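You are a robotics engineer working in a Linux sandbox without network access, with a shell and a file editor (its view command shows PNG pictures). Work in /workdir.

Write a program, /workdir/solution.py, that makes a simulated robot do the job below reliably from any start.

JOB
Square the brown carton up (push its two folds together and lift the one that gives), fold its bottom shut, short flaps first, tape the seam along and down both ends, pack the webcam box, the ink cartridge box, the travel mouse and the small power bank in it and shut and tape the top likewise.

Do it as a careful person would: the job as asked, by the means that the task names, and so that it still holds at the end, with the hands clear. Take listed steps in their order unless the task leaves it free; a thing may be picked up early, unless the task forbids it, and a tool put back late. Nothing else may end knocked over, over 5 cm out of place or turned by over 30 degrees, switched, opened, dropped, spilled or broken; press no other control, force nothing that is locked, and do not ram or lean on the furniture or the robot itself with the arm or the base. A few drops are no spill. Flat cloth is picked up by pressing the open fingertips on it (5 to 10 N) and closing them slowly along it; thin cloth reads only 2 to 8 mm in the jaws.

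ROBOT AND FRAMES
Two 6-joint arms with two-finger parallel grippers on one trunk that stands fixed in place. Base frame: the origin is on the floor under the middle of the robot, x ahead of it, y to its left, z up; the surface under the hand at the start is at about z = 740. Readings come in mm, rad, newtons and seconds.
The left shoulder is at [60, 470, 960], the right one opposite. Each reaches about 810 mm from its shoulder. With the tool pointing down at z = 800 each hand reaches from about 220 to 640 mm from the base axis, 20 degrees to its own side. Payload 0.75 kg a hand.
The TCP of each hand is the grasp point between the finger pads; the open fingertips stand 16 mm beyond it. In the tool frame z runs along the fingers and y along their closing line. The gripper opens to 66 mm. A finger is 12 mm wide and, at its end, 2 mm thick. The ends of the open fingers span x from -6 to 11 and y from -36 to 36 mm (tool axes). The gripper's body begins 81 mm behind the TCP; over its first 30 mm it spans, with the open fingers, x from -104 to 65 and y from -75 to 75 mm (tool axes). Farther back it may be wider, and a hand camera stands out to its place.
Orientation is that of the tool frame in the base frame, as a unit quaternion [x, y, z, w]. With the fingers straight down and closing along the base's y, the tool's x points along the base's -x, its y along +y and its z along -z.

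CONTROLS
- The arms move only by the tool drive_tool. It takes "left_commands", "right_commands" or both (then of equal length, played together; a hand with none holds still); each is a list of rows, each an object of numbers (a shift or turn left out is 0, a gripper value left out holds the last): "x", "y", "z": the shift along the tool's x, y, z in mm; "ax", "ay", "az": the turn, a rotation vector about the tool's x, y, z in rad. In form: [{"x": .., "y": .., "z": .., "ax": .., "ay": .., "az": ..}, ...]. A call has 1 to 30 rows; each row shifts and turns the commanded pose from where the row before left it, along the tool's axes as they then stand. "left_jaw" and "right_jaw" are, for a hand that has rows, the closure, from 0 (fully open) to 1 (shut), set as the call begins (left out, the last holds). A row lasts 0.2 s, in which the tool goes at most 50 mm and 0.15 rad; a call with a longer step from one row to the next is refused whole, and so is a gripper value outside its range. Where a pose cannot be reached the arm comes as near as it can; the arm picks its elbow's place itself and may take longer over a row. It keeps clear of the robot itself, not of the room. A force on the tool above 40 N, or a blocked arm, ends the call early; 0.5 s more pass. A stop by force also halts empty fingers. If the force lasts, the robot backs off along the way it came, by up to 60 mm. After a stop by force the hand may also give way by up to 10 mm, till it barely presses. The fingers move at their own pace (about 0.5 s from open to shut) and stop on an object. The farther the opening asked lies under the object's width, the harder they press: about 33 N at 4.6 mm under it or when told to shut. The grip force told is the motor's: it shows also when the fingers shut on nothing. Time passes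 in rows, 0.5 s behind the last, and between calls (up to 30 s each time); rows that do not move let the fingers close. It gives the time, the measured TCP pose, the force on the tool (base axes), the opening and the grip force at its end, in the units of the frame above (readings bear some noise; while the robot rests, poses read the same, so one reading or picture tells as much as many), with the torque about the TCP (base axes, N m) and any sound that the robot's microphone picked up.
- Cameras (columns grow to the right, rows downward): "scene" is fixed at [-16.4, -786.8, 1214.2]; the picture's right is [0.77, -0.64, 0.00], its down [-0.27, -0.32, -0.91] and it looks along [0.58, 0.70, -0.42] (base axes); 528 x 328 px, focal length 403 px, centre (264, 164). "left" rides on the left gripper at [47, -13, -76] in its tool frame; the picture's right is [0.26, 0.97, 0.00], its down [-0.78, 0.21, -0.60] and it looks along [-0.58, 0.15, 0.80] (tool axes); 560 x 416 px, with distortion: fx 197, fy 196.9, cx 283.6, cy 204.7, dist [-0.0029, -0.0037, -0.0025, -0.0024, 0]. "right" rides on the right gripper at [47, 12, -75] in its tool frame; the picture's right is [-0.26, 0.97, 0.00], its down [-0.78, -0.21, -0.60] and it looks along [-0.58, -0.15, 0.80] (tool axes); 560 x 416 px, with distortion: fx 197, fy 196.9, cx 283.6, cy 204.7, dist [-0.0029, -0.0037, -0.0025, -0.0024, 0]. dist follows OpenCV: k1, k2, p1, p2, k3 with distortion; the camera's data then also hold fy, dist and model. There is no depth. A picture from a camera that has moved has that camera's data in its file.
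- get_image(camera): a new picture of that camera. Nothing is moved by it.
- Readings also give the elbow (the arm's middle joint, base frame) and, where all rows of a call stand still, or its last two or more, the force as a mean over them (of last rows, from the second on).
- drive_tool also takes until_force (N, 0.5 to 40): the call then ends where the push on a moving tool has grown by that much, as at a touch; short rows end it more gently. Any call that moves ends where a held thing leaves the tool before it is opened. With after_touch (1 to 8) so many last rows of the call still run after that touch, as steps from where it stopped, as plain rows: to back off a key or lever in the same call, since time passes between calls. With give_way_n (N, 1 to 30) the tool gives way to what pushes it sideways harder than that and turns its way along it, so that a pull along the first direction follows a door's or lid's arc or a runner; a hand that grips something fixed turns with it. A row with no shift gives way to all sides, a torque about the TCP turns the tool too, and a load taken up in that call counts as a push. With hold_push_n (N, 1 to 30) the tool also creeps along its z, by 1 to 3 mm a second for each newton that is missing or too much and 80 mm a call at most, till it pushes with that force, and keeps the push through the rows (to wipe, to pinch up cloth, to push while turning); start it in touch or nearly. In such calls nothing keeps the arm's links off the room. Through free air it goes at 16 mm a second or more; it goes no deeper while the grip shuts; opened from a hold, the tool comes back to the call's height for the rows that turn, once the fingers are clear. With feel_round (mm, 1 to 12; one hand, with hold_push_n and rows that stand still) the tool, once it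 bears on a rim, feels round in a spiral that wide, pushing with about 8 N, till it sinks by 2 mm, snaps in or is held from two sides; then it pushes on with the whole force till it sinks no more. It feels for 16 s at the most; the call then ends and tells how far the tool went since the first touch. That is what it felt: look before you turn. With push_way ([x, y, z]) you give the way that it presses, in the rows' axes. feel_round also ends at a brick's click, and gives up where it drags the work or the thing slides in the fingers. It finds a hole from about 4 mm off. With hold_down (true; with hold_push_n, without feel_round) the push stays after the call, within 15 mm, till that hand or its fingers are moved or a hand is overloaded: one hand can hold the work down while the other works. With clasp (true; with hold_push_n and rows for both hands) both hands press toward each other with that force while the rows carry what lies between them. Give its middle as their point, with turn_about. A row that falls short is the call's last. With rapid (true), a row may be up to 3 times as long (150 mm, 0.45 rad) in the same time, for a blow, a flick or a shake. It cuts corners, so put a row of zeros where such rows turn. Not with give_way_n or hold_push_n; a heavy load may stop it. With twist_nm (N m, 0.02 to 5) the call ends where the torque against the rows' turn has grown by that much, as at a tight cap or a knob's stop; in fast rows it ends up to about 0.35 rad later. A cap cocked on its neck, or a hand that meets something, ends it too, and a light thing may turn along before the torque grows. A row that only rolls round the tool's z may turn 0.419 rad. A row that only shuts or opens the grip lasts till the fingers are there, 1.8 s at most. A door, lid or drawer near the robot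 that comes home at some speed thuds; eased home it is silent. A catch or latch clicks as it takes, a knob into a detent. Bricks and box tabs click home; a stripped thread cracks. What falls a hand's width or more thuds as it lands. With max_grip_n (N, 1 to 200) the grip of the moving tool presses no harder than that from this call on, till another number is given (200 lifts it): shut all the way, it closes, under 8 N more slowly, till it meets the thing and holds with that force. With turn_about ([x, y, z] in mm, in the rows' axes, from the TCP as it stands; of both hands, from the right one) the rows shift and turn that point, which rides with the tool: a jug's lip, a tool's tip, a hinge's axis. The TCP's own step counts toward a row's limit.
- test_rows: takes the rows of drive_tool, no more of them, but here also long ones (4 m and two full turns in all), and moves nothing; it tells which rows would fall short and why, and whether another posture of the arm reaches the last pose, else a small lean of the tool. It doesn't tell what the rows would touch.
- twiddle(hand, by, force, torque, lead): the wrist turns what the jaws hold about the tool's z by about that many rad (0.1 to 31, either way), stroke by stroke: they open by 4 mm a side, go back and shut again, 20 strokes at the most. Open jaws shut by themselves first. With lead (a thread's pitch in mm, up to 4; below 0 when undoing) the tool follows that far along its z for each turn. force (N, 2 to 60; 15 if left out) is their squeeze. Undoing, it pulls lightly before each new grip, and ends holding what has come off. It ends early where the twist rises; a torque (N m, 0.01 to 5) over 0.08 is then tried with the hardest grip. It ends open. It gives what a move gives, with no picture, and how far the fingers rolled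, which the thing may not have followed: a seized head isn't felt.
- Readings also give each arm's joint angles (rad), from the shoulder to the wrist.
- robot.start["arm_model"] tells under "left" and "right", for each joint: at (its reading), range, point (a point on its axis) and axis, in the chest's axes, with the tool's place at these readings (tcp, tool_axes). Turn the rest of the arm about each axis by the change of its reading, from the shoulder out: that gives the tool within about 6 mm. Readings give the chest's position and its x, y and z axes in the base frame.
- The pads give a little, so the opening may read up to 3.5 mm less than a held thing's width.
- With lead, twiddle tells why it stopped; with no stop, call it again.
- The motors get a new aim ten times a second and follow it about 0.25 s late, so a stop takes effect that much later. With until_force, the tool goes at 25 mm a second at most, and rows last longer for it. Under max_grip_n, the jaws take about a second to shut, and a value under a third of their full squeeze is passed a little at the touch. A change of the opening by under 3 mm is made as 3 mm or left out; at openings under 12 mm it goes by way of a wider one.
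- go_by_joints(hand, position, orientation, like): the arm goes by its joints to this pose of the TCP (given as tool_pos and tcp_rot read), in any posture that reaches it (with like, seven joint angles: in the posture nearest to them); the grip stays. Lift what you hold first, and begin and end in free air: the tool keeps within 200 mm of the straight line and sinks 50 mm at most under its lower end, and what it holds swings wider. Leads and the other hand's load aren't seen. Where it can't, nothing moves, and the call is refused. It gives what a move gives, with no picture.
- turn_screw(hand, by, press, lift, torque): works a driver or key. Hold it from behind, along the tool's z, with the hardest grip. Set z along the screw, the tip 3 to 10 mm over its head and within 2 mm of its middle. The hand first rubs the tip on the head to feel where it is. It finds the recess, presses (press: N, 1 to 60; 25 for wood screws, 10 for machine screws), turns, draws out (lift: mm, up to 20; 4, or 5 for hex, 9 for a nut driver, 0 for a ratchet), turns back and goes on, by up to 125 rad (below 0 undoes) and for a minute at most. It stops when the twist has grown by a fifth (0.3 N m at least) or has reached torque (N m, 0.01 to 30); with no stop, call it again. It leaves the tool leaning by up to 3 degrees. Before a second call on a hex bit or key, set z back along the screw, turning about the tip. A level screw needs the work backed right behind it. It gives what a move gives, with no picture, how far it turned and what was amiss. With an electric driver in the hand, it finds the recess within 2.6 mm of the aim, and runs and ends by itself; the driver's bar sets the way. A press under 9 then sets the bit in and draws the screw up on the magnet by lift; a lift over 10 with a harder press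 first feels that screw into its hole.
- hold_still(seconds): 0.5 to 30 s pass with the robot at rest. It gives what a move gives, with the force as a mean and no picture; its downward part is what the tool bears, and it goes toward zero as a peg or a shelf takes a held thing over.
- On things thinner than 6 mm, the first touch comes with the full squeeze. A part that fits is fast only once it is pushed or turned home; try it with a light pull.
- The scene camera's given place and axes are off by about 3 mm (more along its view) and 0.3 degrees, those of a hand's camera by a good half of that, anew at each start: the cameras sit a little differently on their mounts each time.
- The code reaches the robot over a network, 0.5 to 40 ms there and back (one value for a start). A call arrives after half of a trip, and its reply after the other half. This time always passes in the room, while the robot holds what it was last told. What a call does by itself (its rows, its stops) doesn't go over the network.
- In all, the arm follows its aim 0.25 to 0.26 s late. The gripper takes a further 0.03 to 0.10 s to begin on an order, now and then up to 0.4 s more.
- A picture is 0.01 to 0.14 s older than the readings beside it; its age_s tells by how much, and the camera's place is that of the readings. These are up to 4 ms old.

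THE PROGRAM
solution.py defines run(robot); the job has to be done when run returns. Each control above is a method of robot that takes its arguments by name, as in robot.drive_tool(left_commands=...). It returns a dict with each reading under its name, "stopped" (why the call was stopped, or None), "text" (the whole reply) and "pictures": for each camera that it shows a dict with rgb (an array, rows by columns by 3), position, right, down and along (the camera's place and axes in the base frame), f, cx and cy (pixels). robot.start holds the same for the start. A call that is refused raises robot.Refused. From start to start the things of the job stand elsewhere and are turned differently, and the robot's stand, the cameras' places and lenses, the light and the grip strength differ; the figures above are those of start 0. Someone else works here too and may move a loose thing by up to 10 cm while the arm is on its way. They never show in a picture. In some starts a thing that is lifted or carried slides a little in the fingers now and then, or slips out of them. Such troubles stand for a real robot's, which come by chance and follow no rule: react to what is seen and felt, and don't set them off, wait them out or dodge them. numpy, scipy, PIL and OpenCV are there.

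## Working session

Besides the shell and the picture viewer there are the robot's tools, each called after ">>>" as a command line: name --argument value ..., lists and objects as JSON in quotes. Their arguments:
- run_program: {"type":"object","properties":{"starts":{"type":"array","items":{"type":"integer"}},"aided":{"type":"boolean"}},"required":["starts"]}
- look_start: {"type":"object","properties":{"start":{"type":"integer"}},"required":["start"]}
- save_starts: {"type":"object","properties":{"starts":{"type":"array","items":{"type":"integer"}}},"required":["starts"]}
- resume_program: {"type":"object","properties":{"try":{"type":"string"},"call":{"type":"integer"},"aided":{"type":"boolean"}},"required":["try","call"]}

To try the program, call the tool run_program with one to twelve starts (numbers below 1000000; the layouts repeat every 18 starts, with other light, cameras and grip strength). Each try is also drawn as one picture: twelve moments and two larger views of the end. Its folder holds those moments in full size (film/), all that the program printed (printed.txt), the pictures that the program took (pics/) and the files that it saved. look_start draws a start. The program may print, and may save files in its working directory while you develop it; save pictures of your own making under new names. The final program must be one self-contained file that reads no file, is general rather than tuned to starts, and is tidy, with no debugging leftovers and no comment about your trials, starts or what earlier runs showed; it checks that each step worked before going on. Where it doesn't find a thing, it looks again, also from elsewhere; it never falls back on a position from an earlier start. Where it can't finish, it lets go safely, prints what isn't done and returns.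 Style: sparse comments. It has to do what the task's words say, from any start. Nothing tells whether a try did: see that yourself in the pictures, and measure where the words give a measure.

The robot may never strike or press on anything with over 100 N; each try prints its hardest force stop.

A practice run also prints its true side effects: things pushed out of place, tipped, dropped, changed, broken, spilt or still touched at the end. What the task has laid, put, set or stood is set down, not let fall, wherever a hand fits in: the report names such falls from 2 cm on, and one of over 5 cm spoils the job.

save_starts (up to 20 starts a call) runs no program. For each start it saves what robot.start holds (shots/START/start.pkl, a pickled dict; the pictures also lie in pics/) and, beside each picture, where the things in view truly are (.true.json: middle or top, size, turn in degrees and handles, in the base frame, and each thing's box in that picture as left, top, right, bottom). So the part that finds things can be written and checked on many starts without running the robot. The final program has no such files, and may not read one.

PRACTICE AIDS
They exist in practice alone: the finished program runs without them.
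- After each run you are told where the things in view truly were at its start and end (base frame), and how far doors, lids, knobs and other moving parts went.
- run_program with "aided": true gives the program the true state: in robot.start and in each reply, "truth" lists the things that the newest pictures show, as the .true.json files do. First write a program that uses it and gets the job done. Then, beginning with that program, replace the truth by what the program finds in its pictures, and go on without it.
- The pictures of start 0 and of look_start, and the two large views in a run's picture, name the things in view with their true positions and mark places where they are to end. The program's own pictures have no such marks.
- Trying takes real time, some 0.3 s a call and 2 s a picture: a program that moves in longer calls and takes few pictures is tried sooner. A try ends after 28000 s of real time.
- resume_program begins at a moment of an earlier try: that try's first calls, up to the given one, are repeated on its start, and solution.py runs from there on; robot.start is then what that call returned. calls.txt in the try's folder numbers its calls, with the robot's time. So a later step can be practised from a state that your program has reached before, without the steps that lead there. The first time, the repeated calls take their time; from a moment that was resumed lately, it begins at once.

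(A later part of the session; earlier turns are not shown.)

```bash
cd /workdir; sed -n 340,700p src/p5_steps.py; cat src/p6_job.py src/dev.py src/e.py src/build.py
```

```text
        body.wait(1.5)
        body.go(left=[presser(angle, -14) for angle in (120, 105, 90)], step=7, rest=1)
        body.go(left=presser(90, 70))

    def square_up(self):
        for lean in (33, 28, 38, 33, 30, 36):
            if self.see_shear(self.watch(*HANDS), range(2, 115, 7)) > 76:
                return
            if self.carton.shear < 12:
                self.carton = self.carton.sheared(2)
                self.drag(vec(max(380, self.station[0] - 10), -20, TABLE))
                if not self.pop(lean):
                    continue
            self.raise_walls()
        raise Setback('the carton does not open')

    def stand(self, end):
        """Pinches the topmost flap at one end of the lying carton and sets the carton on its other end."""
        body, lying = self.body, self.carton
        along, outward = lying.pose[1][:, 0], end * lying.pose[1][:, 2]
        hinge = lying.pose[0] + 77 * sin(lying.shear) * EZ + 75 * cos(lying.shear) * along + 50.5 * outward
        standing = Carton.standing(self.station, WORK_YAW, taped=end > 0)
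        foot = standing.pose[0][2] - TABLE

        def pinch(bend, lean, back=0):
            flap = cos(bend) * outward + sin(bend) * EZ
            fingers = sin(lean) * along - cos(lean) * flap
            return hinge + 50 * flap - back * fingers, frame(fingers, np.cross(along, fingers))

        def carried(share, lift=25, back=0):
            turn = rot(EZ, share ** 1.3 * wrap(WORK_YAW - lying.yaw)) @ rot(np.cross(outward, EZ), 90 * share)
            centre = lying.pose[0] + share * (standing.pose[0] - lying.pose[0]) - 30 * sin(180 * share) * EX
            centre[2] = TABLE + 77 * cos(90 * share) + foot * sin(90 * share) + lift
            position, rotation = pinch(20 - 18 * share, 22 + 10 * share, back)
            return centre + turn @ (position - lying.pose[0]), turn @ rotation

        self.travel(left=pinch(20, 22, 70), left_jaw=0)
        body.settle('left')
        body.go(left=pinch(20, 22), step=18, rest=1)
        body.grip('left', 0)
        body.go(left=[carried(share) for share in (0.15, 0.3, 0.45, 0.6, 0.8, 1)], step=22, rest=2)
        body.settle('left', within=6)
        body.go(left=carried(1, -2), step=8, rest=1)
        body.grip('left', 40)
        body.go(left=carried(1, 0, 90), step=20)
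        self.carton = standing
        self.locate(self.watch(*HANDS))

    def tip_over(self):
        """Squeezes the standing carton between the hands and lays it on its long wall."""
        body, start = self.body, self.carton
        goal = self.station + vec(15, -15, 0)

        def poses(spot, yaw, angle, gap=0, force=0, height=150, lift=0):
            away = toward(yaw - 90)
            normal, up = cos(angle) * away - sin(angle) * EZ, sin(angle) * away + cos(angle) * EZ
            point = spot + (76.5 - 1.5 * min(angle, 60)) * away + height * up + lift * EZ
            left, right = point - (153 + gap) * normal - 8 * up, point + gap * normal
            lean = np.interp(angle, (0, 45, 68, 86), (55, 78, 78, 56))
            return {'left': self.left.bearing(on(left, tool(yaw - 90, 45)), force * normal, left),
                    'right': self.right.bearing(on(right, tool(90, lean), FRONT_OF_TIP), -force * normal, right)}

        def through(*stages, **options):
            body.go(**{hand: [stage[hand] for stage in stages] for hand in HANDS}, **options)

        self.travel(**poses(start.spot, start.yaw, 0, 50, lift=80), left_jaw=0, right_jaw=1)
        through(poses(start.spot, start.yaw, 0, 14), rest=1)
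        body.settle(*HANDS)
        through(poses(start.spot, start.yaw, 0, force=6), step=8, rest=1)
        through(*(poses(start.spot + share * (goal - start.spot), start.yaw * (1 - share), 0, force=6)
                  for share in (0.5, 1)), step=12, rest=1)
        for angle in (15, 30, 45, 60):
            through(poses(goal, 0, angle - 7, force=6), poses(goal, 0, angle, force=6), step=12, rest=1)
        through(poses(goal, 0, 66, force=2), dict(poses(goal, 0, 72), left=poses(goal, 0, 70, 40)['left']), step=15)
        body.go(right=[poses(goal, 0, angle, height=height)['right'] for angle, height in ((80, 160), (86, 195))],
                step=15)
        body.go(right=moved(poses(goal, 0, 86, height=215)['right'], 120 * EZ))
        self.carton = Carton.lying(goal - 113 * EY, 0, lower=(90,) * 4)
        self.locate(self.watch(*HANDS), shift=50, turn=20)


class Closing(Workplace):
    """Folds the flaps at the upper end."""

    def short_flap_finger(self, index, angle, out=50, off=0):
        carton, side = self.carton, (-1, 1)[index]
        tilt = rot(carton.pose[1][:, 1], side * np.interp(angle, (80, 165), (18, 2)))
        return on(carton.on_flap(index, angle, out, 8 * side, off), tilt @ tool(carton.yaw + 90 * side, 12))

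    def fold_short_flaps(self, far_limit):
        """Bends them in well past flat, as far as there is room, since they spring back."""
        body = self.body

        def fingers(angles, out=50, off=0):
            return {'left': [self.short_flap_finger(0, angle, out, off) for angle in angles],
                    'right': [self.short_flap_finger(1, min(angle, far_limit), out, off) for angle in angles]}

        rest = [self.carton.upper[0], self.carton.upper[1]]
        self.travel(left=self.short_flap_finger(0, rest[0] / 2, 115, 35), left_jaw=1,
                    right=self.short_flap_finger(1, rest[1] / 2, 115, 35), right_jaw=1)
        body.go(left=self.short_flap_finger(0, rest[0], 52, 22), right=self.short_flap_finger(1, rest[1], 52, 22), rest=1)
        body.settle(*HANDS)
        for angles in ((10, 30, 55), (80, 105), (125, 145), (168,)):
            if angles[-1] > min(rest):
                body.go(**fingers([angle for angle in angles if angle > min(rest)]), step=12, rest=1)
        body.wait(4)
        leaving = fingers((130, 85))
        for hand in HANDS if far_limit > 150 else ['left']:
            leaving[hand].append(self.short_flap_finger(HANDS.index(hand), 40, 150))
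        body.go(**{hand: way for hand, way in leaving.items() if len(way) > 2}, step=20)
        self.carton = replace(self.carton, upper=(87, 87) + self.carton.upper[2:])

    def long_flap_finger(self, hand, x, inward, height):
        side, azimuth = (1, -65) if hand == 'left' else (-1, 85)
        return on(self.carton.rim(x, side * (76 - inward), height), tool(self.carton.yaw + azimuth, 36, -90 * side))

    def fold_long_flaps(self, **places):
        """Pushes level at first, so that the flap turns rather than the carton, and then down."""
        self.body.go(rest=1, **{hand: [self.long_flap_finger(hand, x, -38, 112), self.long_flap_finger(hand, x, -22, 53)]
                                for hand, x in places.items()})
        self.body.settle(*places)
        for inward, height in ((20, 53), (45, 51), (61, 40), (59, 15), (51, -17)):
            self.body.go(step=12, rest=1, **{hand: self.long_flap_finger(hand, x, inward, height)
                                             for hand, x in places.items()})

    def straddle(self, x):
        """While the right hand keeps its flap down, the left one comes to hold both."""
        body = self.body

        def fingers(angle, off):
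            return on(self.carton.on_flap(2, angle, 42, -50, off), tool(self.carton.yaw - 10, 35), (9, 33, 16))

        body.go(left=[self.long_flap_finger('left', x, 35, 50), self.long_flap_finger('left', x, 10, 95)])
        body.go(left=fingers(30, 75), left_jaw=0, rest=1)
        self.carton = replace(self.carton, upper=self.carton.upper[:2] + (45, 88))
        views = body.look(*CAMERAS)
        self.see_flaps(views, [2, 3], range(0, 95, 7))
        if self.carton.upper[3] < 70 or self.carton.upper[2] < 20:
            raise Setback('the long flaps have not folded')
        body.settle('left')
        body.go(left=[fingers(35, 25), fingers(65, 0), fingers(90, -22)], step=15, rest=1)
        body.go(right=self.long_flap_finger('right', 50, 40, 80))
        self.carton = replace(self.carton, upper=(90, 90, 88, 88))
        if self.see_flaps(self.watch('right'), [2, 3], range(20, 95, 7)) < 75:
            raise Setback('the long flaps are not held down')

    def close_empty(self):
        for _ in range(3):
            if self.see_flaps(self.watch(*HANDS), [0, 1]) > 80:
                break
            self.fold_short_flaps(168)
        else:
            raise Setback('the short flaps do not stay down')
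        self.travel(left_jaw=1, right_jaw=1, **{hand: self.long_flap_finger(hand, 48, -38, 125) for hand in HANDS})
        self.fold_long_flaps(left=48, right=48)
        self.straddle(48)

    def close_packed(self):
        """The far short flap has no room to be bent in, so it is held down till a long flap lies on it."""
        self.see_flaps(self.watch(*HANDS), [0, 1, 2, 3])
        self.fold_short_flaps(110)
        self.body.go(left=self.long_flap_finger('left', -20, -38, 125))
        self.fold_long_flaps(left=-20)
        self.body.lift(105, 'right')
        self.body.go(right=self.long_flap_finger('right', 55, -38, 125), rest=1)
        self.carton = replace(self.carton, upper=(87, 87, 88, 0))
        if self.see_flaps(self.body.look(*CAMERAS), [2], range(0, 95, 7)) < 65:
            raise Setback('a long flap is caught on the short ones')
        self.fold_long_flaps(right=55)
        self.straddle(-20)


class Taping(Workplace):
    """Works the tape gun, which hangs from the right hand."""

    PINCH = vec(44, 0, -12)

    def in_hand(self, pivot):
        """The gun's pose in the hand once it has swung down about the pinch."""
        rotation = rot(EY, -pivot) @ np.diag(vec(1, -1, -1))
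        return -rotation @ self.PINCH, rotation

    def grip_on_gun(self):
        point, yaw = placed(self.PINCH, self.gun), heading(self.gun[1][:, 0])
        poses = [(point, tool(yaw + 180 + skew)) for skew in (0, 3, -3, 6, -6, 9, -9, 12, -12, 15, -15)]
        return next(pose for pose in poses if abs(self.right.solve(self.body.command_for('right', pose))[5]) < 171)

    def see_gun(self):
        self.travel(right=self.right.gaze(placed(vec(90, 0, 0), self.gun), 330, 8), right_jaw=0)
        gun = find_gun(self.body.look(*CAMERAS), self.plan)
        if gun is None:
            raise Setback('the tape gun is not found')
        self.gun = gun

    def take_gun(self):
        body = self.body
        self.see_gun()
        for _ in range(3):
            self.travel(right=moved(self.grip_on_gun(), 100 * EZ))
            body.go(right=moved(self.grip_on_gun(), 55 * EZ), rest=1)
            body.settle('right')
            gun, quality = fit(body.look('right', 'scene'), GUN, self.gun, sliding(12, 5))
            if quality > 0.3:
                self.gun = gun
                break
            body.lift(100, 'right')
            self.see_gun()
        grip = self.grip_on_gun()
        body.go(right=moved(grip, 35 * EZ), step=12, rest=1)
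        body.settle('right', within=1.5)
        body.go(right=grip, step=10, rest=1)
        body.settle('right')
        body.grip('right', 0)
        if body.opening('right') < 10:
            raise Setback('the tape gun is not in the hand')
        self.held = self.in_hand(46)
        body.load['right'] = placed(np.concatenate([lump.points for lump in GUN]), self.held)
        body.go(right=moved(grip, 270 * EZ), step=25)
        self.travel(right=(vec(400, -400, 1080), tool(20)))
        self.travel(right=self.roller_at(150, 110, 0))

    def see_gun_in_hand(self, views, pivots):
        hand = self.body.pose('right')
        guesses = [joined(hand, self.in_hand(pivot)) for pivot in pivots] + [joined(hand, self.held)]
        gun = max(guesses, key=lambda pose: support(views, GUN, pose, grain=7)[0][0])
        shape = [Lump(lump.points - self.PINCH) for lump in GUN]
        gun = placed(self.PINCH, gun), gun[1]
        screens = [Lump(placed(lump.points, joined(inverse(gun), self.carton.pose))) for lump in self.carton.shape()]
        x, y, z = gun[1].T
        freedom = np.r_[np.c_[[12 * x, 3 * y, 9 * z], np.zeros((3, 3))], np.c_[np.zeros((3, 3)), [3 * x, 6 * y, 3 * z]]]
        gun, quality = fit(views, shape, gun, freedom, screens)
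        if quality < 0.2 or self.body.opening('right') < 10:
            raise Setback('the tape gun is not seen in the hand')
        self.held = joined(inverse(hand), (placed(-self.PINCH, gun), gun[1]))

    def roller_at(self, x, z, lean, push=(0, 0), y=0):
        """The hand's pose with the roller over the seam, the handle leaning ahead, and pushing so."""
        along, across, _ = self.carton.pose[1].T
        point, force = self.carton.rim(x, y, z), push[0] * along + push[1] * EZ
        gun = on(point, rot(across, -lean) @ np.c_[-EZ, along, -across], ROLLER)
        pose = joined(gun, inverse(self.held))
        give = placed(placed(point, inverse(pose)), self.right.bearing(pose, force, point)) - point
        return moved(pose, give - 0.4 * (give @ across) * across)

    def roller(self):
        """Where the roller is, measured from the middle of the upper rim."""
        point = placed(ROLLER, joined(self.body.pose('right'), self.held))
        return placed(point, inverse(self.carton.pose)) - 50.5 * EZ

    def roll(self, *stages, step=12):
        """Leads the roller on, and steers it back to the seam."""
        self.body.go(right=[self.roller_at(*stage) for stage in stages], step=step, rest=1)
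        shift, turn = self.body.bias['right']
        self.body.bias['right'] = shift - 0.6 * np.clip(self.roller()[1], -8, 8) * self.carton.pose[1][:, 1], turn

    def tack(self):
        """A short strip holds the flaps, so that the left hand can leave the seam."""
        body = self.body
        self.see_gun_in_hand(body.look(*CAMERAS), range(10, 70, 4))
        body.go(right=[self.roller_at(130, 70, 0), self.roller_at(98, 38, 5)], step=22, rest=1)
        body.settle('right')
        self.see_gun_in_hand(body.look(*CAMERAS), [])
        body.go(right=self.roller_at(98, 30, 5), rest=1)
        body.settle('right')
        body.heard = ''
        self.roll((98, 12, 5, (0, -14)))
        self.roll((20, 12, 8, (0, -14)))
        body.go(right=[self.roller_at(30, 40, 5), self.roller_at(110, 130, 0)], step=22)
        if 'rip' not in body.heard:
            raise Setback('the tape has not taken')

    def hold_beside_seam(self):
        body = self.body
        body.lift(50, 'left')

        def finger(y, z):
            return on(self.carton.rim(0, y, z), tool(self.carton.yaw - 70, 38, -90))

        body.go(left=finger(56, 60), left_jaw=1, rest=1)
        if self.see_flaps(body.look(*CAMERAS), [2, 3], range(20, 95, 7)) < 65:
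            raise Setback('the tape does not hold the flaps')
        body.go(left=finger(56, 18), rest=1)
        body.settle('left')
        body.go(left=finger(62, -16), step=10, rest=1)

    def tape_seam(self):
        """Up the far end, along the seam and down the near end."""
        body = self.body
        body.go(right=[self.roller_at(155, 60, 0), self.roller_at(152, -45, 0)], step=22, rest=1)
        body.settle('right')
        body.heard = ''
        self.roll((124, -52, 0, (-8, 0)))
        self.roll((124, -5, 0, (-8, 0)))
        self.roll((124, 22, 0, (-4, 0)), (100, 12, 4, (0, -15)))
        for x, lean in ((35, 8), (-35, 14), (-104, 20)):
            self.roll((x, 12, lean, (0, -15)))
        self.roll((-132, 10, 38), (-135, -14, 60))
        for z in (-14, -34, -56):
            self.roll((-124, z, 64, (10, 0)))
        body.go(right=[self.roller_at(*stage) for stage in ((-160, -35, 55), (-215, 0, 40), (-190, 80, 15))], step=22)
        body.lift(60, 'left')

    def return_gun(self):
        body = self.body
        grip = self.grip_on_gun()
        along = self.gun[1][:, 0]
        pivot = np.degrees(np.arctan2(self.held[1][2, 0], self.held[1][0, 0]))

        def lowered(angle):
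            return moved(grip, 190 * ((1 - cos(angle)) * along + sin(angle) * EZ))

        body.go(right=self.roller_at(60, 130, 0))
        self.travel(right=(vec(400, -400, 1080), tool(20)))
        self.travel(right=moved(lowered(pivot), 90 * EZ))
        body.go(right=moved(lowered(pivot), 35 * EZ), rest=1)
        body.settle('right')
        body.go(right=[lowered(angle) for angle in np.linspace(pivot, 0, 6)], step=15, rest=1)
        body.grip('right', 66)
        body.load['right'] = np.zeros((0, 3))
        self.held = None
        body.go(right=moved(grip, 110 * EZ))

    def seal(self):
        self.take_gun()
        self.tack()
        self.hold_beside_seam()
        self.tape_seam()
        self.watch('left')
        self.return_gun()
        self.locate(self.watch('right'))


class Job(Handling, Shaping, Closing, Taping):

    def __init__(self, robot):
        super().__init__(robot)
        self.packed, self.held = set(), None

    def steps(self):
        return [('survey', self.survey), ('clear', self.clear_table), ('square', self.square_up),
                ('stand', lambda: self.stand(-1)), ('close', self.close_empty), ('seal', self.seal),
                ('tip', self.tip_over), ('stand2', lambda: self.stand(1)), ('pack', self.pack),
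                ('close2', self.close_packed), ('seal2', self.seal)]


import pickle, time, zlib, base64, traceback
np.set_printoptions(precision=1, suppress=True, linewidth=220)
def log(*a):
    with open('log.txt','a') as f: print(*a,file=f)
class Spy:
    def __init__(s,r): s.r=r;s.start=r.start;s.n=0;s.T={};s.shots=[];s.last=r.start;s.note(r.start)
    def note(s,r):
        for t in r.get('truth') or []: s.T[t['name'].replace('brown carton ','')]=dict(t,n=s.n)
    def __getattr__(s,k):
        def call(**kw):
            r=getattr(s.r,k)(**kw);s.n+=1;s.note(r)
            if k=='get_image':
                p=dict(r['pictures'][kw['camera']]);p['rgb']=cv2.imencode('.png',p['rgb'])[1]
                s.shots.append(dict(n=s.n,camera=kw['camera'],pic=p,reply=s.last,T=dict(s.T),tag=TAG[0]))
            else:
                s.last={k:v for k,v in r.items() if k not in('pictures','truth')}
                ex=[l for l in r['text'].split('\n') if 'stopped in' in l or 'out of reach' in l or 'heard' in l or 'left the' in l]
                if ex: log('   !!',s.n,r['clock'],[e[:150] for e in ex])
            return r
        return call
TAG=['']
def run(robot):
    r=Spy(robot);b=Body(r)
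    try:
        t=time.time();V=survey(b);log('time',time.time()-t,r.last['clock'])
        for a in b.arms.values(): log(a.offsets.round(2).tolist(),a.mount.round(2).tolist())
    except Exception: log(traceback.format_exc())
    pickle.dump(dict(shots=r.shots,T=r.T,start=r.last,cal=[(a.offsets,a.mount) for a in b.arms.values()]+[b.scene_mount]),open('data.pkl','wb'))
import sys,glob,ast
src=''.join(open(f).read() for f in sorted(glob.glob('/workdir/src/p[0-9]*.py')))
for f in sys.argv[1:]: src+='\n\n'+open(f if f[0]=='/' else '/workdir/src/'+f).read()
ast.parse(src);open('/workdir/solution.py','w').write(src)
```

```bash
cd /workdir; cat dev/dry2.py dev/off.py; cat dev/steps.py
```

```text
exec(open('/workdir/dev/off.py').read())
import traceback
class Kin:
    def __init__(s,start):
        s.start=dict(start);s.r=dict(start);s.arms={h:Arm(h) for h in HANDS};s.Q={h:[] for h in HANDS};s.t=0;s.job=None;s.gap=999
    def drive_tool(s,**kw):
        r=dict(s.r,stopped=None,text='heard: rip');P={}
        for h in HANDS:
            p=vec(*r[h+'_tool_pos']),Rotation.from_quat(r[h+'_tcp_rot']).as_matrix();P[h]=[p]
            for row in kw.get(h+'_commands',[]):
                d=vec(*row.values());assert norm(d[:3])<=50 and norm(d[3:])<=.15,d
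                p=p[0]+p[1]@d[:3],p[1]@rot(np.degrees(d[3:]));q=s.arms[h].solve(p);s.Q[h].append(np.r_[q,s.arms[h].stretch(p),placed(HAND_POINTS,p)[:,2].min()-740]);P[h].append(p)
            r[h+'_tool_pos']=p[0];r[h+'_tcp_rot']=Rotation.from_matrix(p[1]).as_quat();r[h+'_joint angles']=np.radians(np.insert(s.arms[h].solve(p),2,0))
            if h+'_jaw' in kw: r[h+'_opening']=max(66*(1-kw[h+'_jaw']),s.w if h=='left' else 19)
        n=max(map(len,P.values()));s.t+=.5+.2*(n-1)
        for i in range(0,n,2):
            a,b=(placed(HAND_POINTS[::4],P[h][min(i,len(P[h])-1)]) for h in HANDS)
            if norm(a.mean(0)-b.mean(0))<330: s.gap=min(s.gap,np.linalg.norm(a[:,None]-b[None],axis=2).min())
        s.r=r;return r
    def hold_still(s,seconds): s.t+=seconds;return s.r
    def report(s,tag):
        o=[]
        for h,Q in s.Q.items():
            if Q: Q=np.array(Q);o.append('%s q2<%.0f q3<%.0f q4 %.0f..%.0f q5>%.0f q6 %.0f..%.0f str %.0f low %.0f jump %.0f'%(h[0],Q[:,1].max(),Q[:,2].max(),Q[:,3].min(),Q[:,3].max(),Q[:,4].min(),Q[:,5].min(),Q[:,5].max(),Q[:,6].max(),Q[:,7].min(),np.abs(np.diff(Q[:,:6],axis=0)).max() if len(Q)>1 else 0))
        print('%-17s t%4.0f gap %3.0f'%(tag,s.t,s.gap),' | '.join(o));s.Q={h:[] for h in HANDS};s.gap=999
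class Dry(Job):
    def locate(s,views,*g,**k):
        s.carton=g[0] if g else s.carton;return s.carton
    def see_shear(s,views,shears): return s.carton.shear
    def see_flaps(s,views,idx,angles=0): return min(s.carton.upper[i] for i in idx)
    def see_item(s,name,views,reach): s.body.robot.w=s.items[name].size[1];return s.items[name]
    def see_gun_in_hand(s,*a): pass
    def pop(s,lean):
        Job.pop(s,lean);s.carton=s.carton.sheared(10);return True
    def raise_walls(s):
        s.see_shear=lambda *a:85;Job.raise_walls(s);s.carton=s.carton.sheared(85)
def mk(st,verbose):
    f='/workdir/v/stock%d.pkl'%st
    b,V,T=load('05[67]_start%d'%st) if not os.path.exists(f) else (None,)*3
    if b:
        j=Job(FakeRobot(b.reply));j.body=b;j.take_stock(V);pickle.dump(({k:v for k,v in j.__dict__.items() if k not in('body','left','right')},b.reply),open(f,'wb'))
    d,rep=pickle.load(open(f,'rb'));k=Kin(rep);k.w=0;j=Dry(k);j.__dict__.update(d);j.body.look=lambda *c:[];j.body.SAG=np.zeros(3)
    for n in verbose:
        def wrapf(f,n=n):
            def g(*a,**kw):
                k.report('  ..') if any(k.Q.values()) and 0 else None
                r=f(*a,**kw);k.report(' '+n);return r
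            return g
        setattr(j,n,wrapf(getattr(j,n)))
    return j,k
if 'LIB' not in globals():
    upto=sys.argv[1]
    for st in map(int,sys.argv[2:]):
        j,k=mk(st,'drag pop stow fold_short_flaps fold_long_flaps take_gun tack hold_beside_seam tape_seam'.split() if upto=='seal2' else ['drag']);print('start',st)
        find_gun=lambda *a:j.gun
        fit=lambda v,l,p,*a:(p,1)
        Carton.evidence=lambda s,*a:s.shear
        for n,f in j.steps()[1:]:
            try: f()
            except Exception as e: print(n,'FAILED',traceback.format_exc()[-600:]);break
            k.report(n)
            if n=='clear': print('    ',[(i.name[:3],i.pose[0][:2].round().tolist(),round(heading(i.pose[1][:,0]))) for i in j.items.values()])
            if n==upto: break
import glob,pickle,sys,time,os
for f in sorted(glob.glob('/workdir/src/p[0-9]*.py')): exec(compile(open(f).read(),f,'exec'))
np.set_printoptions(precision=1, suppress=True, linewidth=220)
class FakeRobot:
    def __init__(s,start): s.start=start
def mkbody(d):
    b=Body(FakeRobot(d['start']))
    for a,(o,m) in zip(b.arms.values(),d['cal']): a.offsets,a.mount=o,m
    b.scene_mount=d['cal'][2]
    return b
def mkview(b,s):
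    b.reply=s['reply'];p=dict(s['pic']);p['rgb']=cv2.imdecode(p['rgb'],1);v=View(b,s['camera'],p);v.T=s['T'];v.n=s['n'];v.tag=s['tag'];return v
def load(run):
    d=pickle.load(open(glob.glob('/workdir/runs/%s/data.pkl'%run)[0],'rb'));b=mkbody(d)
    return b,[mkview(b,s) for s in d['shots']],d['T']
def tile(ims,cols,out='/workdir/v/a.png',scale=1):
    if scale!=1: ims=[cv2.resize(i,None,fx=scale,fy=scale,interpolation=cv2.INTER_AREA if scale<1 else cv2.INTER_CUBIC) for i in ims]
    h=max(i.shape[0] for i in ims); w=max(i.shape[1] for i in ims)
    M=np.zeros((h*((len(ims)+cols-1)//cols),w*min(cols,len(ims)),3),np.uint8)
    for k,i in enumerate(ims): M[k//cols*h:k//cols*h+i.shape[0],k%cols*w:k%cols*w+i.shape[1]]=i
    cv2.imwrite(out,M[...,::-1])
def line(im,v,P,col=(255,255,0),closed=True,S=1):
    p=v.project(np.asarray(P,float))
    if (p>-9000).all(): cv2.polylines(im,[(((p+.5)*S-.5)*16).round().astype(np.int32)],closed,col,1,cv2.LINE_AA,4)
def drawbox(im,v,t,col=(255,255,0),S=1):
    h=vec(*t['size'])/2;R=rot(EZ,t['yaw']);c=vec(*t['centre'])
    for z in(-1,1): line(im,v,c+vec((-1,-1,z),(1,-1,z),(1,1,z),(-1,1,z))*h@R.T,col,S=S)
RT=(9,0,16);LC=(-4,0,16);TIP=(3,0,16)
def carton(b):
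    c=b.T['brown carton']; return A(*c['centre'][:2],740),c['yaw'],Rz(c['yaw'])@EX
def drag(b,to,yaw_to):
    C,yaw,e=carton(b)
    def P(C,yaw,dz):
        e=Rz(yaw)@EX
        return on(C-85*e+(7+dz)*EZ,tool(yaw,25),RT),on(C+95*e+(11+dz)*EZ,tool(yaw+150,15),RT)
    l,r=P(C,yaw,50);b.move(left=l,right=r,left_jaw=1,right_jaw=1)
    l,r=P(C,yaw,-8);b.move(left=l,right=r,step=15,rest=1)
    l,r=P(A(*to,740),yaw_to,-8);b.move(left=l,right=r,step=15,turn=.05,rest=1)
    l,r=P(A(*to,740),yaw_to,60);b.move(left=l,right=r)
def square(b,amax=138,hold=1):
    C,yaw,e=carton(b)
    L=C-110*e; H=C+110*e+3*EZ
    RL=tool(yaw,30,-90); RR=tool(yaw+190,33)
    b.path(left=[on(L-12*e+50*EZ,RL,TIP),on(L-12*e-8*EZ,RL,TIP)],right=[on(H+170*e+50*EZ,RR,RT),on(H+170*e-4*EZ,RR,RT)],step=20,left_jaw=1,right_jaw=1,rest=1)
    for ov,up in ((22,-2),(30,15),(36,30),(44,30),(52,30)):
        b.move(right=on(H+(158-ov)*e+up*EZ,RR,RT),step=8,rest=2)
        if b.T['right wall']['now']>3: break
    b.angles('pop %d'%ov)
    U=lambda a,e=e:e*np.cos(np.radians(a))+EZ*np.sin(np.radians(a))
    def F(a,push,down=0):
        p=H+150*U(a)
        return p+push*unit(L-p)-down*U(a)
    for a,pu,tl in ((20,28,30),(35,26,33),(50,24,38),(65,22,44),(78,20,48),(90,18,50)):
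        b.move(left=on(L-12*e-6*EZ,tool(yaw,tl,-90),TIP),right=on(F(a,pu),RR,LC),step=8,rest=1);b.angles(a)
    b.move(right=on(F(92,12,10),RR,LC),step=8,rest=1);b.angles('press')
    C2,y2,e2=carton(b);RL=tool(yaw,25,-90)
    top=lambda a,dz: on(C2+30*e2+150*U(a,e2)+(6.4+dz)*EZ,RL,TIP)
    b.path(left=[on(L-70*e+40*EZ,tool(yaw,45,-90),TIP),on(L-90*e+200*EZ,RL,TIP),top(92,30)]);b.quiet=False;b.move(left=top(94,-26),step=10,rest=1);b.angles('press');b.pic('scene')
    b.move(right=on(F(87,-50,-30),RR,LC),step=15);b.angles('right off')
    for a in (105,120,amax):
        b.move(left=top(a,-24+(a-105)*.35),step=10,rest=1);b.angles(a)
    b.wait(hold);b.angles('wait');b.pic('scene')
    for a in (120,105,90):
        b.move(left=top(a,-14),step=10,rest=1);b.angles(a)
    b.move(left=top(90,50));b.angles('off')
    b.wait(3);b.angles('wait');b.pic('scene')
def clasp(C,yaw,half,phi,tilt=65,roll=180):
    e=Rz(yaw)@EX; W=rv(-e*np.radians(phi)); loc=(10,0,16) if roll else (-5,0,16)
    return dict(left=on(C-half*e,W@tool(yaw,tilt,roll),loc),right=on(C+half*e,W@tool(yaw+180,tilt,roll),loc))
def look(b,cams=('scene',)):
    b.T={k:v for k,v in b.T.items() if 'flap' not in k and 'wall' not in k}
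    for c in cams: b.pic(c)
def box(b,cams=('scene',)):
    "centre and axes (X left to right, Y to front, Z to top)"
    look(b,cams)
    a=np.radians(b.T.get('right wall',b.T.get('left wall',{'now':90}))['now']);s=75*np.cos(a);h=75*np.sin(a)
    M={'front':(-s,h+1.5,50.5),'back':(s,-h-1.5,50.5),'left':(-111.5,0,47),'right':(111.5,0,47)};P=[];Q=[]
    for n,m in M.items():
        for e,k in(('top',1),('bottom',-1)):
            t=b.T.get('%s %s flap'%(n,e))
            if t: P.append(A(*m)*A(1,1,k));Q.append(t['pivot'])
    P=np.array(P);Q=np.array(Q);r,rs=Rot.align_vectors(Q-Q.mean(0),P-P.mean(0));R=r.as_matrix()
    C=Q.mean(0)-R@P.mean(0);log('  box',C,'X',R[:,0]*100,'Z',R[:,2]*100,'n',len(P),'res',round(rs,1))
    return C,R
def azim(v): return float(np.degrees(np.arctan2(v[1],v[0])))
def flapgrip(C,R,sy,sz,beta=20,dev=25,flip=1,back=0,x=0,depth=50):
    "tool pose pinching the long flap at side sy (Y) and end sz (Z), bent outward by beta"
    n=sy*R[:,1];o=sz*R[:,2];c,s=np.cos(np.radians(beta)),np.sin(np.radians(beta))
    o,n=c*o+s*n,c*n-s*o
    z=-o*np.cos(np.radians(dev))+R[:,0]*np.sin(np.radians(dev))
    return C+R@A(x,75*sy,50.5*sz)+depth*o-back*z,frame(z,flip*n)
def standup(b,to,yaw_to):
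    C,R=box(b);X=R[:,0]
    G=lambda C,R,**k: flapgrip(C,R,-1,-1,flip=FL,**k)
    b.move(left=(A(330,120,1000),tool(-40,30,-90*FL)),right=(A(380,-380,980),tool(20,0)),left_jaw=0)
    b.path(left=[G(C,R,back=60),G(C,R)],step=20,rest=1);b.jaw('left',1,4);box(b);b.angles('pinch')
    R1=Rz(yaw_to-azim(X))@rv(-X*np.pi/2)@R;C1=A(*to,866)
    P=[]
    for f in (.15,.3,.45,.6,.8,1):
        Rf=Rz(f**1.3*(yaw_to-azim(X)))@rv(-X*np.pi/2*f)@R
        z=740+75*abs(Rf[2,1])+125.5*abs(Rf[2,2])+25
        P.append(G(A(*(C+f*(C1-C))[:2],z)-35*np.sin(np.pi*f)*EX,Rf,beta=20-18*f,dev=25+10*f))
    b.path(left=P[:3],step=25,turn=.1)
    b.path(left=P[3:],step=25,turn=.1,rest=2);box(b);b.angles('hang')
    b.move(left=G(C1,R1,beta=2,dev=35),step=8,rest=1);box(b);b.angles('down')
    b.jaw('left',0.4,3);b.move(left=G(C1,R1,beta=2,dev=35,back=80),step=20)
FL=1
def arc(hinge,inw,a,r,off):
    c,s=np.cos(np.radians(a)),np.sin(np.radians(a))
    return hinge+r*(c*EZ+s*inw)+off*(s*EZ-c*inw)
def shorts(b):
    C,R=box(b);X=R[:,0]
    if X[1]>0: X=-X
    yaw=azim(X)
    def P(a,r=50,off=4,tl=30):
        return dict(left=on(arc(C-111*X+47*EZ,X,a,r,off),tool(yaw,tl,-90),TIP),right=on(arc(C+111*X+47*EZ,-X,a,r,off),tool(yaw+180,tl,90),TIP))
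    b.move(**P(0,115,50),left_jaw=1,right_jaw=1);b.move(**P(0,50,25),rest=1)
    for a,tl in ((10,30),(30,30),(55,30),(80,25),(105,22),(125,20),(145,20)):
        b.move(**P(a,50,0,tl),step=12,rest=1);box(b);b.angles(a)
    b.move(**P(85,50,0,25),step=12,rest=1);box(b);b.angles('back')
    b.move(**P(40,140,0,30),rest=3);box(b);b.angles('off')
def turnbox(b,to,yaw_to):
    C,R=box(b);sz=1 if R[2,2]>0 else -1;sy=1 if R[0,1]>0 else -1
    X=R[:,0];sx=1 if X[1]<0 else -1;d=yaw_to-azim(sx*X)
    G=lambda C,R,**k: flapgrip(C,R,sy,sz,flip=-sy*-sz*sx,beta=0,dev=30*sx,depth=52,**k)
    log(ik('left',*G(C,R)))
    b.move(left=G(C,R,back=70),right=(A(380,-380,1000),tool(20,0)),left_jaw=.3)
    b.move(left=G(C,R),step=15,rest=1);b.jaw('left',1,4)
    C1=A(*to,C[2]);b.path(left=[G(C+f*(C1-C)+8*EZ,Rz(f*d)@R) for f in(.3,.6,1)]+[G(C1,Rz(d)@R)],step=20,turn=.1,rest=1)
    b.jaw('left',.3,3);b.move(left=G(C1,Rz(d)@R,back=70))
def upright(b):
    C,R=box(b);X=R[:,0]*np.sign(R[0,0]);X[2]=0;return C,X,np.cross(EZ,X),azim(X)
def longs(b):
    C,X,Y,yaw=upright(b)
    RL=tool(yaw-65,36,-90);RR=tool(yaw+85,36,90)
    def P(i,h):
        return dict(left=on(C+(76-i)*Y+(50+h)*EZ,RL,TIP),right=on(C-(76-i)*Y+(50+h)*EZ,RR,TIP))
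    b.move(**P(-40,100),left_jaw=1,right_jaw=1);b.move(**P(-22,52));b.trim('left','right');b.report(('left','right'))
    for i,h in ((20,52),(45,50),(60,40),(58,15),(52,-18)):
        b.move(**P(i,h),step=12,rest=1+5*(h<0));box(b);b.angles(i);b.report(('left','right'))
        if b.last['stopped']: break
    b.move(**P(35,50));b.move(**P(10,100));box(b);b.angles('off')
def straddle(b,x=-50,press=22):
    C,X,Y,yaw=upright(b)
    RR=tool(yaw+85,30,90);RL=tool(yaw-10,35)
    r=lambda a,off=0: on(arc(C+60*X-76*Y+50*EZ,Y,a,48,off),RR,TIP)
    l=lambda a,off=0: on(arc(C+x*X+76*Y+50*EZ,-Y,a,42,off),RL,(9,33,16))
    b.move(left=l(30,70),right=r(35,25),left_jaw=0)
    b.path(right=[r(65),r(90,-12)],step=15)
    b.path(left=[l(35,25),l(65),l(90,-press)],step=15,rest=1);box(b);b.angles('both')
    b.move(right=r(90,60));box(b);b.angles('left')
def getgun(b):
    b.move(right=(A(380,-450,950),tool(0,0)),right_jaw=0);b.pic('right')
    g=b.T.get('blue tape gun',{'yaw':-10,'handles':[[455,-539,769]]});yaw=g['yaw'];p=A(*g['handles'][0])+52*Rz(yaw)@EX
    az=azim(p-SH['right']);d=yaw-az;s=-1 if d>0 else 1
    if abs(d)<7: yaw=az-7*s
    R=tool(yaw+180*s,0)
    b.path(right=[(A(400,-480,920),tool(az+90*s,0)),(p+70*EZ,R)],turn=.14);b.move(right=(p-6*EZ,R),step=15,rest=1);b.jaw('right',1,4)
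    b.path(right=[(p+150*EZ,R),(A(400,-450,1050),R)],step=25)
    b.path(right=[(A(400,-450,1050),tool(az+90*s,0)),(A(400,-450,1050),tool(az,0))],turn=.14,rest=2)
PIV=46
def gunG(piv):
    c,s=np.cos(np.radians(piv)),np.sin(np.radians(piv))
    return np.c_[A(c,0,s),-EY,A(s,0,-c)]
def gunpose(pt,a,lean=0,side=0):
    "tool pose with the roller's axis at pt, travel toward a+90"
    t=Rz(a+90)@EX;w=np.cross(-EZ,-t);G=gunG(PIV)
    Rg=rv(np.cross(EZ,t)*np.radians(lean))@rv(t*np.radians(side))@np.c_[-EZ,-t,w]
    return pt-Rg@A(192.5,-33,13),Rg@G.T
def gunlog(b):
    g=b.T.get('blue tape gun');log('   gun',g and (g['centre'],g['yaw'],g['tilt'],g['handles']),[ (k,v) for k,v in b.T.items() if 'tape' in k and 'gun' not in k])
def roller(b,C,X,Y):
    g=b.T['blue tape gun'];h=A(*g['handles'][0]);d=A(*g['centre'])-h
    n=b.pose('right')[1]@EY;v0=-n
    d=unit(d);p=unit(v0-d*(v0@d));k=np.arctan2(17.5,95.25);u=d*np.cos(k)-p*np.sin(k);v=p*np.cos(k)+d*np.sin(k)
    r=h+236.5*u-33*v-C-50.5*EZ
    o=A(r@X,r@Y,r[2]);log('     roller',o,'lean %.1f side %.1f'%(np.degrees(np.arctan2(u@X,-u[2])),np.degrees(np.arcsin(u@Y))),'op',b.last['right_opening'],'F',b.last['right_force'],[l for l in b.last['text'].split('\n') if 'heard' in l])
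    return o
def gunat(C,X,x,z,lean,fx=0,fz=0,y=0):
    Y=np.cross(EZ,X);pt=C+x*X+y*Y+(50.5+z)*EZ;T=gunpose(pt,azim(X)+90,lean)
    if not(fx or fz): return T
    c=bear('right',T,fx*X+fz*EZ,pt);d=c[0]+c[1]@T[1].T@(pt-T[0])-pt
    return T[0]+d-.4*(d@Y)*Y,T[1]
def tape(b):
    C,X,Y,yaw=upright(b)
    def go(*W,step=12):
        b.path(right=[gunat(C,X,*w) for w in W],step=step,rest=1);b.pic('scene');log('cmd',*W[-1]);roller(b,C,X,Y);return b.last['text']
    go((140,70,0),(95,35,5),step=25);b.trim('right');go((95,12,5,0,-14));go((20,12,8,0,-14));go((30,40,5),(100,130,0),step=25)
    p,R=b.pose('left');b.move(left=(p+45*EZ,R),step=15)
    C,X,Y,yaw=upright(b);RL=tool(yaw-70,38,-90);q=C+0*X+56*Y+50.5*EZ
    b.path(left=[on(q+50*EZ,RL,TIP),on(q+15*EZ,RL,TIP)],rest=1,left_jaw=1);b.trim('left');b.move(left=on(q-16*EZ+8*Y,RL,TIP),step=10,rest=1);b.report(['left'])
    C,X,Y,yaw=upright(b);b.angles()
    go((150,60,0),(158,-30,0),step=25);b.trim('right');go((125,-45,0,-8,0));go((125,-5,0,-8,0));go((125,22,0,-4,0),(100,12,4,0,-15));box(b)
    go((0,12,10,0,-15));go((-104,12,20,0,-15));box(b)
    go((-132,10,38),(-135,-14,60));go((-125,-14,64,10,0));go((-125,-32,64,10,0));go((-125,-50,64,10,0));box(b);b.angles()
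    go((-160,-30,55),(-215,0,40),(-190,70,15),step=25);b.pic('left');box(b)
    p,R=b.pose('left');b.move(left=(p+45*EZ,R),step=15)
def putgun(b,hp=A(455,-539,769),yaw=-10):
    p=hp+52*Rz(yaw)@EX;az=azim(p-SH['right']);d=yaw-az;s=-1 if d>0 else 1
    if abs(d)<7: yaw=az-7*s
    R=tool(yaw+180*s,0);u=Rz(yaw)@EX
    b.path(right=[(A(400,-450,1050),tool(az,0)),(A(400,-450,1050),tool(az+90*s,0)),(A(400,-450,1050),R)],turn=.14)
    G=lambda a:(p+190*(1-np.cos(np.radians(a)))*u+(190*np.sin(np.radians(a))-6)*EZ,R)
    b.move(right=(G(46)[0]+45*EZ,R),rest=1);b.trim('right');b.path(right=[G(a) for a in(40,30,20,10,0)],step=15,rest=1);b.report(['right'])
    b.jaw('right',0,3);b.move(right=(p+90*EZ,R));b.pic('right');log(b.T.get('blue tape gun'))
    b.path(right=[(A(400,-450,950),tool(az+90*s,0)),(A(400,-400,950),tool(az,0))],turn=.14)
def hug(C,yaw,phi,gap=0,F=0,d=30):
    Y=Rz(yaw)@EY;W=rv(Y*np.radians(phi));t=90-d*np.cos(np.radians(phi));o={}
    for h,s in(('left',1),('right',-1)):
        T=on(C+s*(76.75+gap)*Y,W@tool(yaw-90*s,t,180),(3,0,16))
        o[h]=bear(h,T,-s*F*Y) if F else T
    return o
def flipway(C,yaw,C1,yaw1,sg,mid=A(400,0,950),ym=-10):
    W=[(C+25*EZ,yaw,0)]
    for f in np.linspace(0,1,13)[1:]:
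        k=np.sin(np.pi*f)**.7;c=C+f*(C1-C);y=yaw+f*(yaw1-yaw);a=np.pi*f
        c=c+k*(mid-c);c[2]=765+111*np.sin(a)+(125 if f<.5 else 51)*abs(np.cos(a));c[2]=max(c[2],925-110*max(0,2*f-1)**2) if f>.15 else c[2]
        W.append((c,y+k*(ym-y),sg*180*f))
    return W
def flip(b,to=(395,-25),yaw1=-25,F=9):
    C,X,Y,yaw=upright(b);H=hug(C+70*EZ,yaw,0,70)
    for h in H: b.jaw(h,0,1);b.joints(h,*H[h],like=ik(h,*H[h]))
    b.move(**hug(C,yaw,0,15),rest=1);b.trim('left','right');box(b);b.quiet=False
    b.move(**hug(C,yaw,0,0,F),step=8,rest=2);box(b)
    C1=A(*to,792);W=flipway(C,yaw,C1,yaw1,-1)
    for i,j in((0,1),(1,4),(4,7),(7,10),(10,13)):
        P=[hug(*w,0,F) for w in W[i:j]];b.path(**{h:[p[h] for p in P] for h in H},step=20,turn=.1,rest=1);log(W[j-1]);box(b)
    b.move(**hug(C1-4*EZ,yaw1,-180,0,F),step=8,rest=2);box(b)
    b.move(**hug(C1,yaw1,-180,25),step=10);b.move(**hug(C1+130*EZ,yaw1,-180,70));box(b);b.angles()
def tipway(C,yaw,a,gap=0,F=0,h=150,slide=90,lift=0):
    Y=-Rz(yaw)@EY;c,s=np.cos(np.radians(a)),np.sin(np.radians(a));n=c*Y-s*EZ;u=s*Y+c*EZ
    P=A(*C[:2],740)+(76.5-slide*min(a/60,1))*Y+h*u+lift*EZ
    l=on(P-(153+gap)*n-8*u,tool(yaw-90,45),TIP);r=on(P+gap*n,tool(90,np.interp(a,(0,45,68,86),(55,78,78,56))),(-3,0,16))
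    return dict(left=bear('left',l,F*n),right=bear('right',r,-F*n)) if F else dict(left=l,right=r)
def both(b,W,**k): return b.path(left=[w['left'] for w in W],right=[w['right'] for w in W],**k)
def tipover(b,F=6,to=(395,-30)):
    C,X,Y,yaw=upright(b);C1=A(*to,C[2])
    both(b,[tipway(C,yaw,0,50,lift=80),tipway(C,yaw,0,14)],left_jaw=0,right_jaw=1,rest=1);b.trim('left','right');box(b);b.quiet=False
    b.move(**tipway(C,yaw,0,F=F),step=8,rest=1);box(b)
    both(b,[tipway(C+f*(C1-C),yaw*(1-f),0,F=F) for f in(.5,1)],step=12,rest=1);box(b)
    for a in(15,30,45,60):
        both(b,[tipway(C1,0,a-7,F=F),tipway(C1,0,a,F=F)],step=12,rest=1);box(b)
    both(b,[tipway(C1,0,66,F=2),dict(left=tipway(C1,0,70,40)['left'],right=tipway(C1,0,72)['right'])],step=15);box(b)
    b.path(right=[tipway(C1,0,a,h=h)['right'] for a,h in((80,160),(86,195))],step=15);box(b)
    p,R=tipway(C1,0,86,h=215)['right'];b.move(right=(p+120*EZ,R));b.quiet=True
def upway(C,R,sy,sz,C1,yaw1,low,flip,dev):
    X=R[:,0]*np.sign(R[0,0]);ax=np.cross(R[:,2]*sz,EZ);P=[]
    for f in(.15,.3,.45,.6,.8,1):
        Rf=Rz(f*(yaw1-azim(X)))@rv(ax*np.pi/2*f)@R
        P.append(flapgrip(A(*(C+f*(C1-C))[:2],740+77*abs(Rf[2,1])+low*abs(Rf[2,2])+25),Rf,sy,sz,beta=20-18*f,flip=flip,dev=dev))
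    return P,Rf
def topup(b,to,yaw_to,flip=1,dev=30):
    C,R=box(b);sy=1 if R[2,1]>0 else -1
    if R[2,2]<-.5: return
    G=lambda C,R,**k: flapgrip(C,R,sy,1,flip=flip,dev=dev*sy,**k)
    b.move(left=G(C,R,back=70),left_jaw=0);b.move(left=G(C,R),step=20,rest=1);b.jaw('left',1,4);box(b)
    C1=A(*to,792);P,Rf=upway(C,R,sy,1,C1,yaw_to,52,flip,dev*sy)
    b.path(left=P[:3],step=25,turn=.1);box(b);b.path(left=P[3:],step=25,turn=.1,rest=2);box(b)
    b.move(left=G(C1+3*EZ,Rf,beta=2),step=8,rest=1);box(b);b.report(['left'])
    b.jaw('left',.4,3);b.move(left=G(C1,Rf,beta=2,back=80),step=20);box(b);b.angles()
SIZE={'webcam box':(85,52,50),'ink cartridge box':(90,36,48),'travel mouse':(94,55,33),'small power bank':(98,44,23)}
def pick(b,name,off=0,depth=22,pitch0=25):
    def aim():
        t=b.T[name];c=A(*t['centre'][:2],740);yaw=t['yaw']+(90 if t['size'][0]<t['size'][1] else 0)
        az=azim(c-SH['left']);yaw=az-20+(yaw-az+20+90)%180-90;u=Rz(yaw)@EX
        pitch=pitch0 if abs(ik('left',c+30*EZ,tool(yaw,pitch0))[4])>22 else 10
        return c+off*u+max(SIZE[name][2]-depth+15,19)*EZ,tool(yaw,pitch),u
    p,R,u=aim();log(name,p,ik('left',p,R))
    b.move(left=(p+150*EZ-40*u,R),left_jaw=0)
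    for _ in range(3):
        b.pic('left');p0=p;p,R,u=aim()
        if np.linalg.norm(p-p0)<5: break
        log('moved',p0,p);b.move(left=(p+150*EZ-40*u,R))
    b.move(left=(p+45*EZ,R),rest=1);b.trim('left');b.move(left=(p,R),step=12,rest=1);b.jaw('left',1,5,max_grip_n=20)
    b.pic('left');p1,R1=b.pose('left');b.move(left=(p+200*EZ-40*u,R),step=25)
    return p1[2]-740
def inpose(C,X,x,z,side=0,y=-27,pitch=25):
    Y=np.cross(EZ,X);return A(*C[:2],0)+x*X+y*Y+z*EZ,rv(-Y*np.radians(side))@tool(azim(X)-90,pitch)
def items(b):
    look(b,('left','scene'))
    C,X,Y,yaw=upright(b);log('    ',[(n[:6],((A(*t['centre'])-C*A(1,1,0))@np.c_[X,Y,EZ]).round().tolist(),round(t['yaw']-yaw)%180,t['tilt']) for n in SIZE for t in[b.T.get(n)] if t and np.linalg.norm(A(*t['centre'])-C)<150])
def place(b,name,x,z,side,h):
    C,X,Y,yaw=upright(b);xa=lambda zz:x-(zz-z-h)*np.tan(np.radians(side))*.5
    b.path(left=[inpose(C,X,0,1030,10,y=160),inpose(C,X,0,1015,10,y=-10),inpose(C,X,0,975,10,y=-10)],step=30,rest=1);b.trim('left');b.pic('left')
    b.path(left=[inpose(C,X,xa(880),880,side,y=-20)],step=15,rest=1);b.trim('left');b.report(['left'])
    b.move(left=inpose(C,X,x,z+h,side),step=10,rest=1);b.report(['left']);items(b)
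    b.jaw('left',1-(SIZE[name][1]+8)/66,4);items(b)
    b.path(left=[inpose(C,X,xa(880),880,side,y=-20),inpose(C,X,0,975,10,y=-10)],step=20);items(b);box(b);b.angles()
def pack(b):
    for name,x,z,side,depth in(('ink cartridge box',-16,746,0,18),('webcam box',48,749,14,20),('travel mouse',48,799,14,26),('small power bank',-12,793,0,18)):
        b.move(left=(A(400,200,1000),tool(-40,15)));b.pic('left');b.pic('scene')
        for _ in range(2):
            h=pick(b,name,depth=depth)
            if b.last['left_opening']>20: break
            b.pic('left')
        place(b,name,x,z,side,h)
        if b.T['brown carton']['tilt']<80 or b.T['front top flap']['now']>15: return
    return True
def shove(b,d):
    C,X,Y,yaw=upright(b);R=tool(yaw-90,45);P=lambda y,z:on(A(*C[:2],z)+y*Y,R,(-3,0,16))
    b.path(left=[P(110,960),P(105,795)],left_jaw=0,rest=1);b.trim('left');b.move(left=P(77-d,795),step=12,rest=1);b.move(left=P(110-d,800));b.move(left=P(120-d,960));box(b)
def topshorts(b):
    C,X,Y,yaw=upright(b)
    def P(a,c,r=50,off=0,rb=50):
        return dict(left=on(arc(C-111*X+47*EZ-22*Y,X,a,r,off),rv(-Y*np.radians(np.interp(a,(80,165),(18,0))))@tool(yaw-90,25),TIP),right=on(arc(C+111*X+47*EZ-22*Y,-X,c,rb,off),rv(Y*np.radians(12))@tool(yaw+90,15),TIP))
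    b.move(**P(0,0,110,35,110),left_jaw=1,right_jaw=1);b.move(**P(0,0,52,25,52),rest=1);b.trim('left','right');b.quiet=False
    for W in([(10,15),(30,40),(55,65)],[(80,85),(105,100)],[(125,110),(145,110)],[(168,110)]):
        both(b,[P(*w) for w in W],step=12,rest=1);box(b);b.angles(W[-1])
        if b.last['stopped']: return
    b.wait(4);box(b);b.angles();b.pic('left');b.pic('right')
    b.path(left=[P(130,0)['left'],P(85,0)['left'],P(40,0,140)['left']],step=20,rest=1);box(b);b.angles('off')
    return b.T['left top flap']['now']>80
def toplongs(b):
    C,X,Y,yaw=upright(b);RL=tool(yaw-65,36,-90);RR=tool(yaw+85,36,90)
    l=lambda i,h:on(C-30*X+(76-i)*Y+(50+h)*EZ,RL,TIP);r=lambda i,h:on(C+55*X-(76-i)*Y+(50+h)*EZ,RR,TIP)
    b.move(left=l(-30,110));b.move(left=l(-22,55));b.trim('left')
    for i,h in((20,55),(45,52),(62,40),(60,15),(50,-18)):
        b.move(left=l(i,h),step=12,rest=1);box(b);b.angles(i)
    if b.T['front top flap']['now']<70: return
    C,X,Y,yaw=upright(b)
    p,R=b.pose('right');b.path(right=[(p+105*EZ,R),r(-40,115),r(-25,55)]);b.trim('right');box(b);b.angles('free')
    for i,h in((20,55),(45,52),(62,40),(60,15),(50,-15)):
        b.move(right=r(i,h),step=12,rest=1);box(b);b.angles(i)
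    C,X,Y,yaw=upright(b);RL2=tool(yaw-10,35);s=lambda a,off=0: on(arc(C-50*X+76*Y+50*EZ,-Y,a,42,off),RL2,(9,33,16))
    b.path(left=[l(35,50),l(10,90)]);b.move(left=s(30,60),left_jaw=0);box(b);b.angles('off')
    b.path(left=[s(35,25),s(65),s(90,-22)],step=15,rest=1);box(b);b.angles('both')
    b.move(right=r(45,70));box(b);b.angles('left')
```

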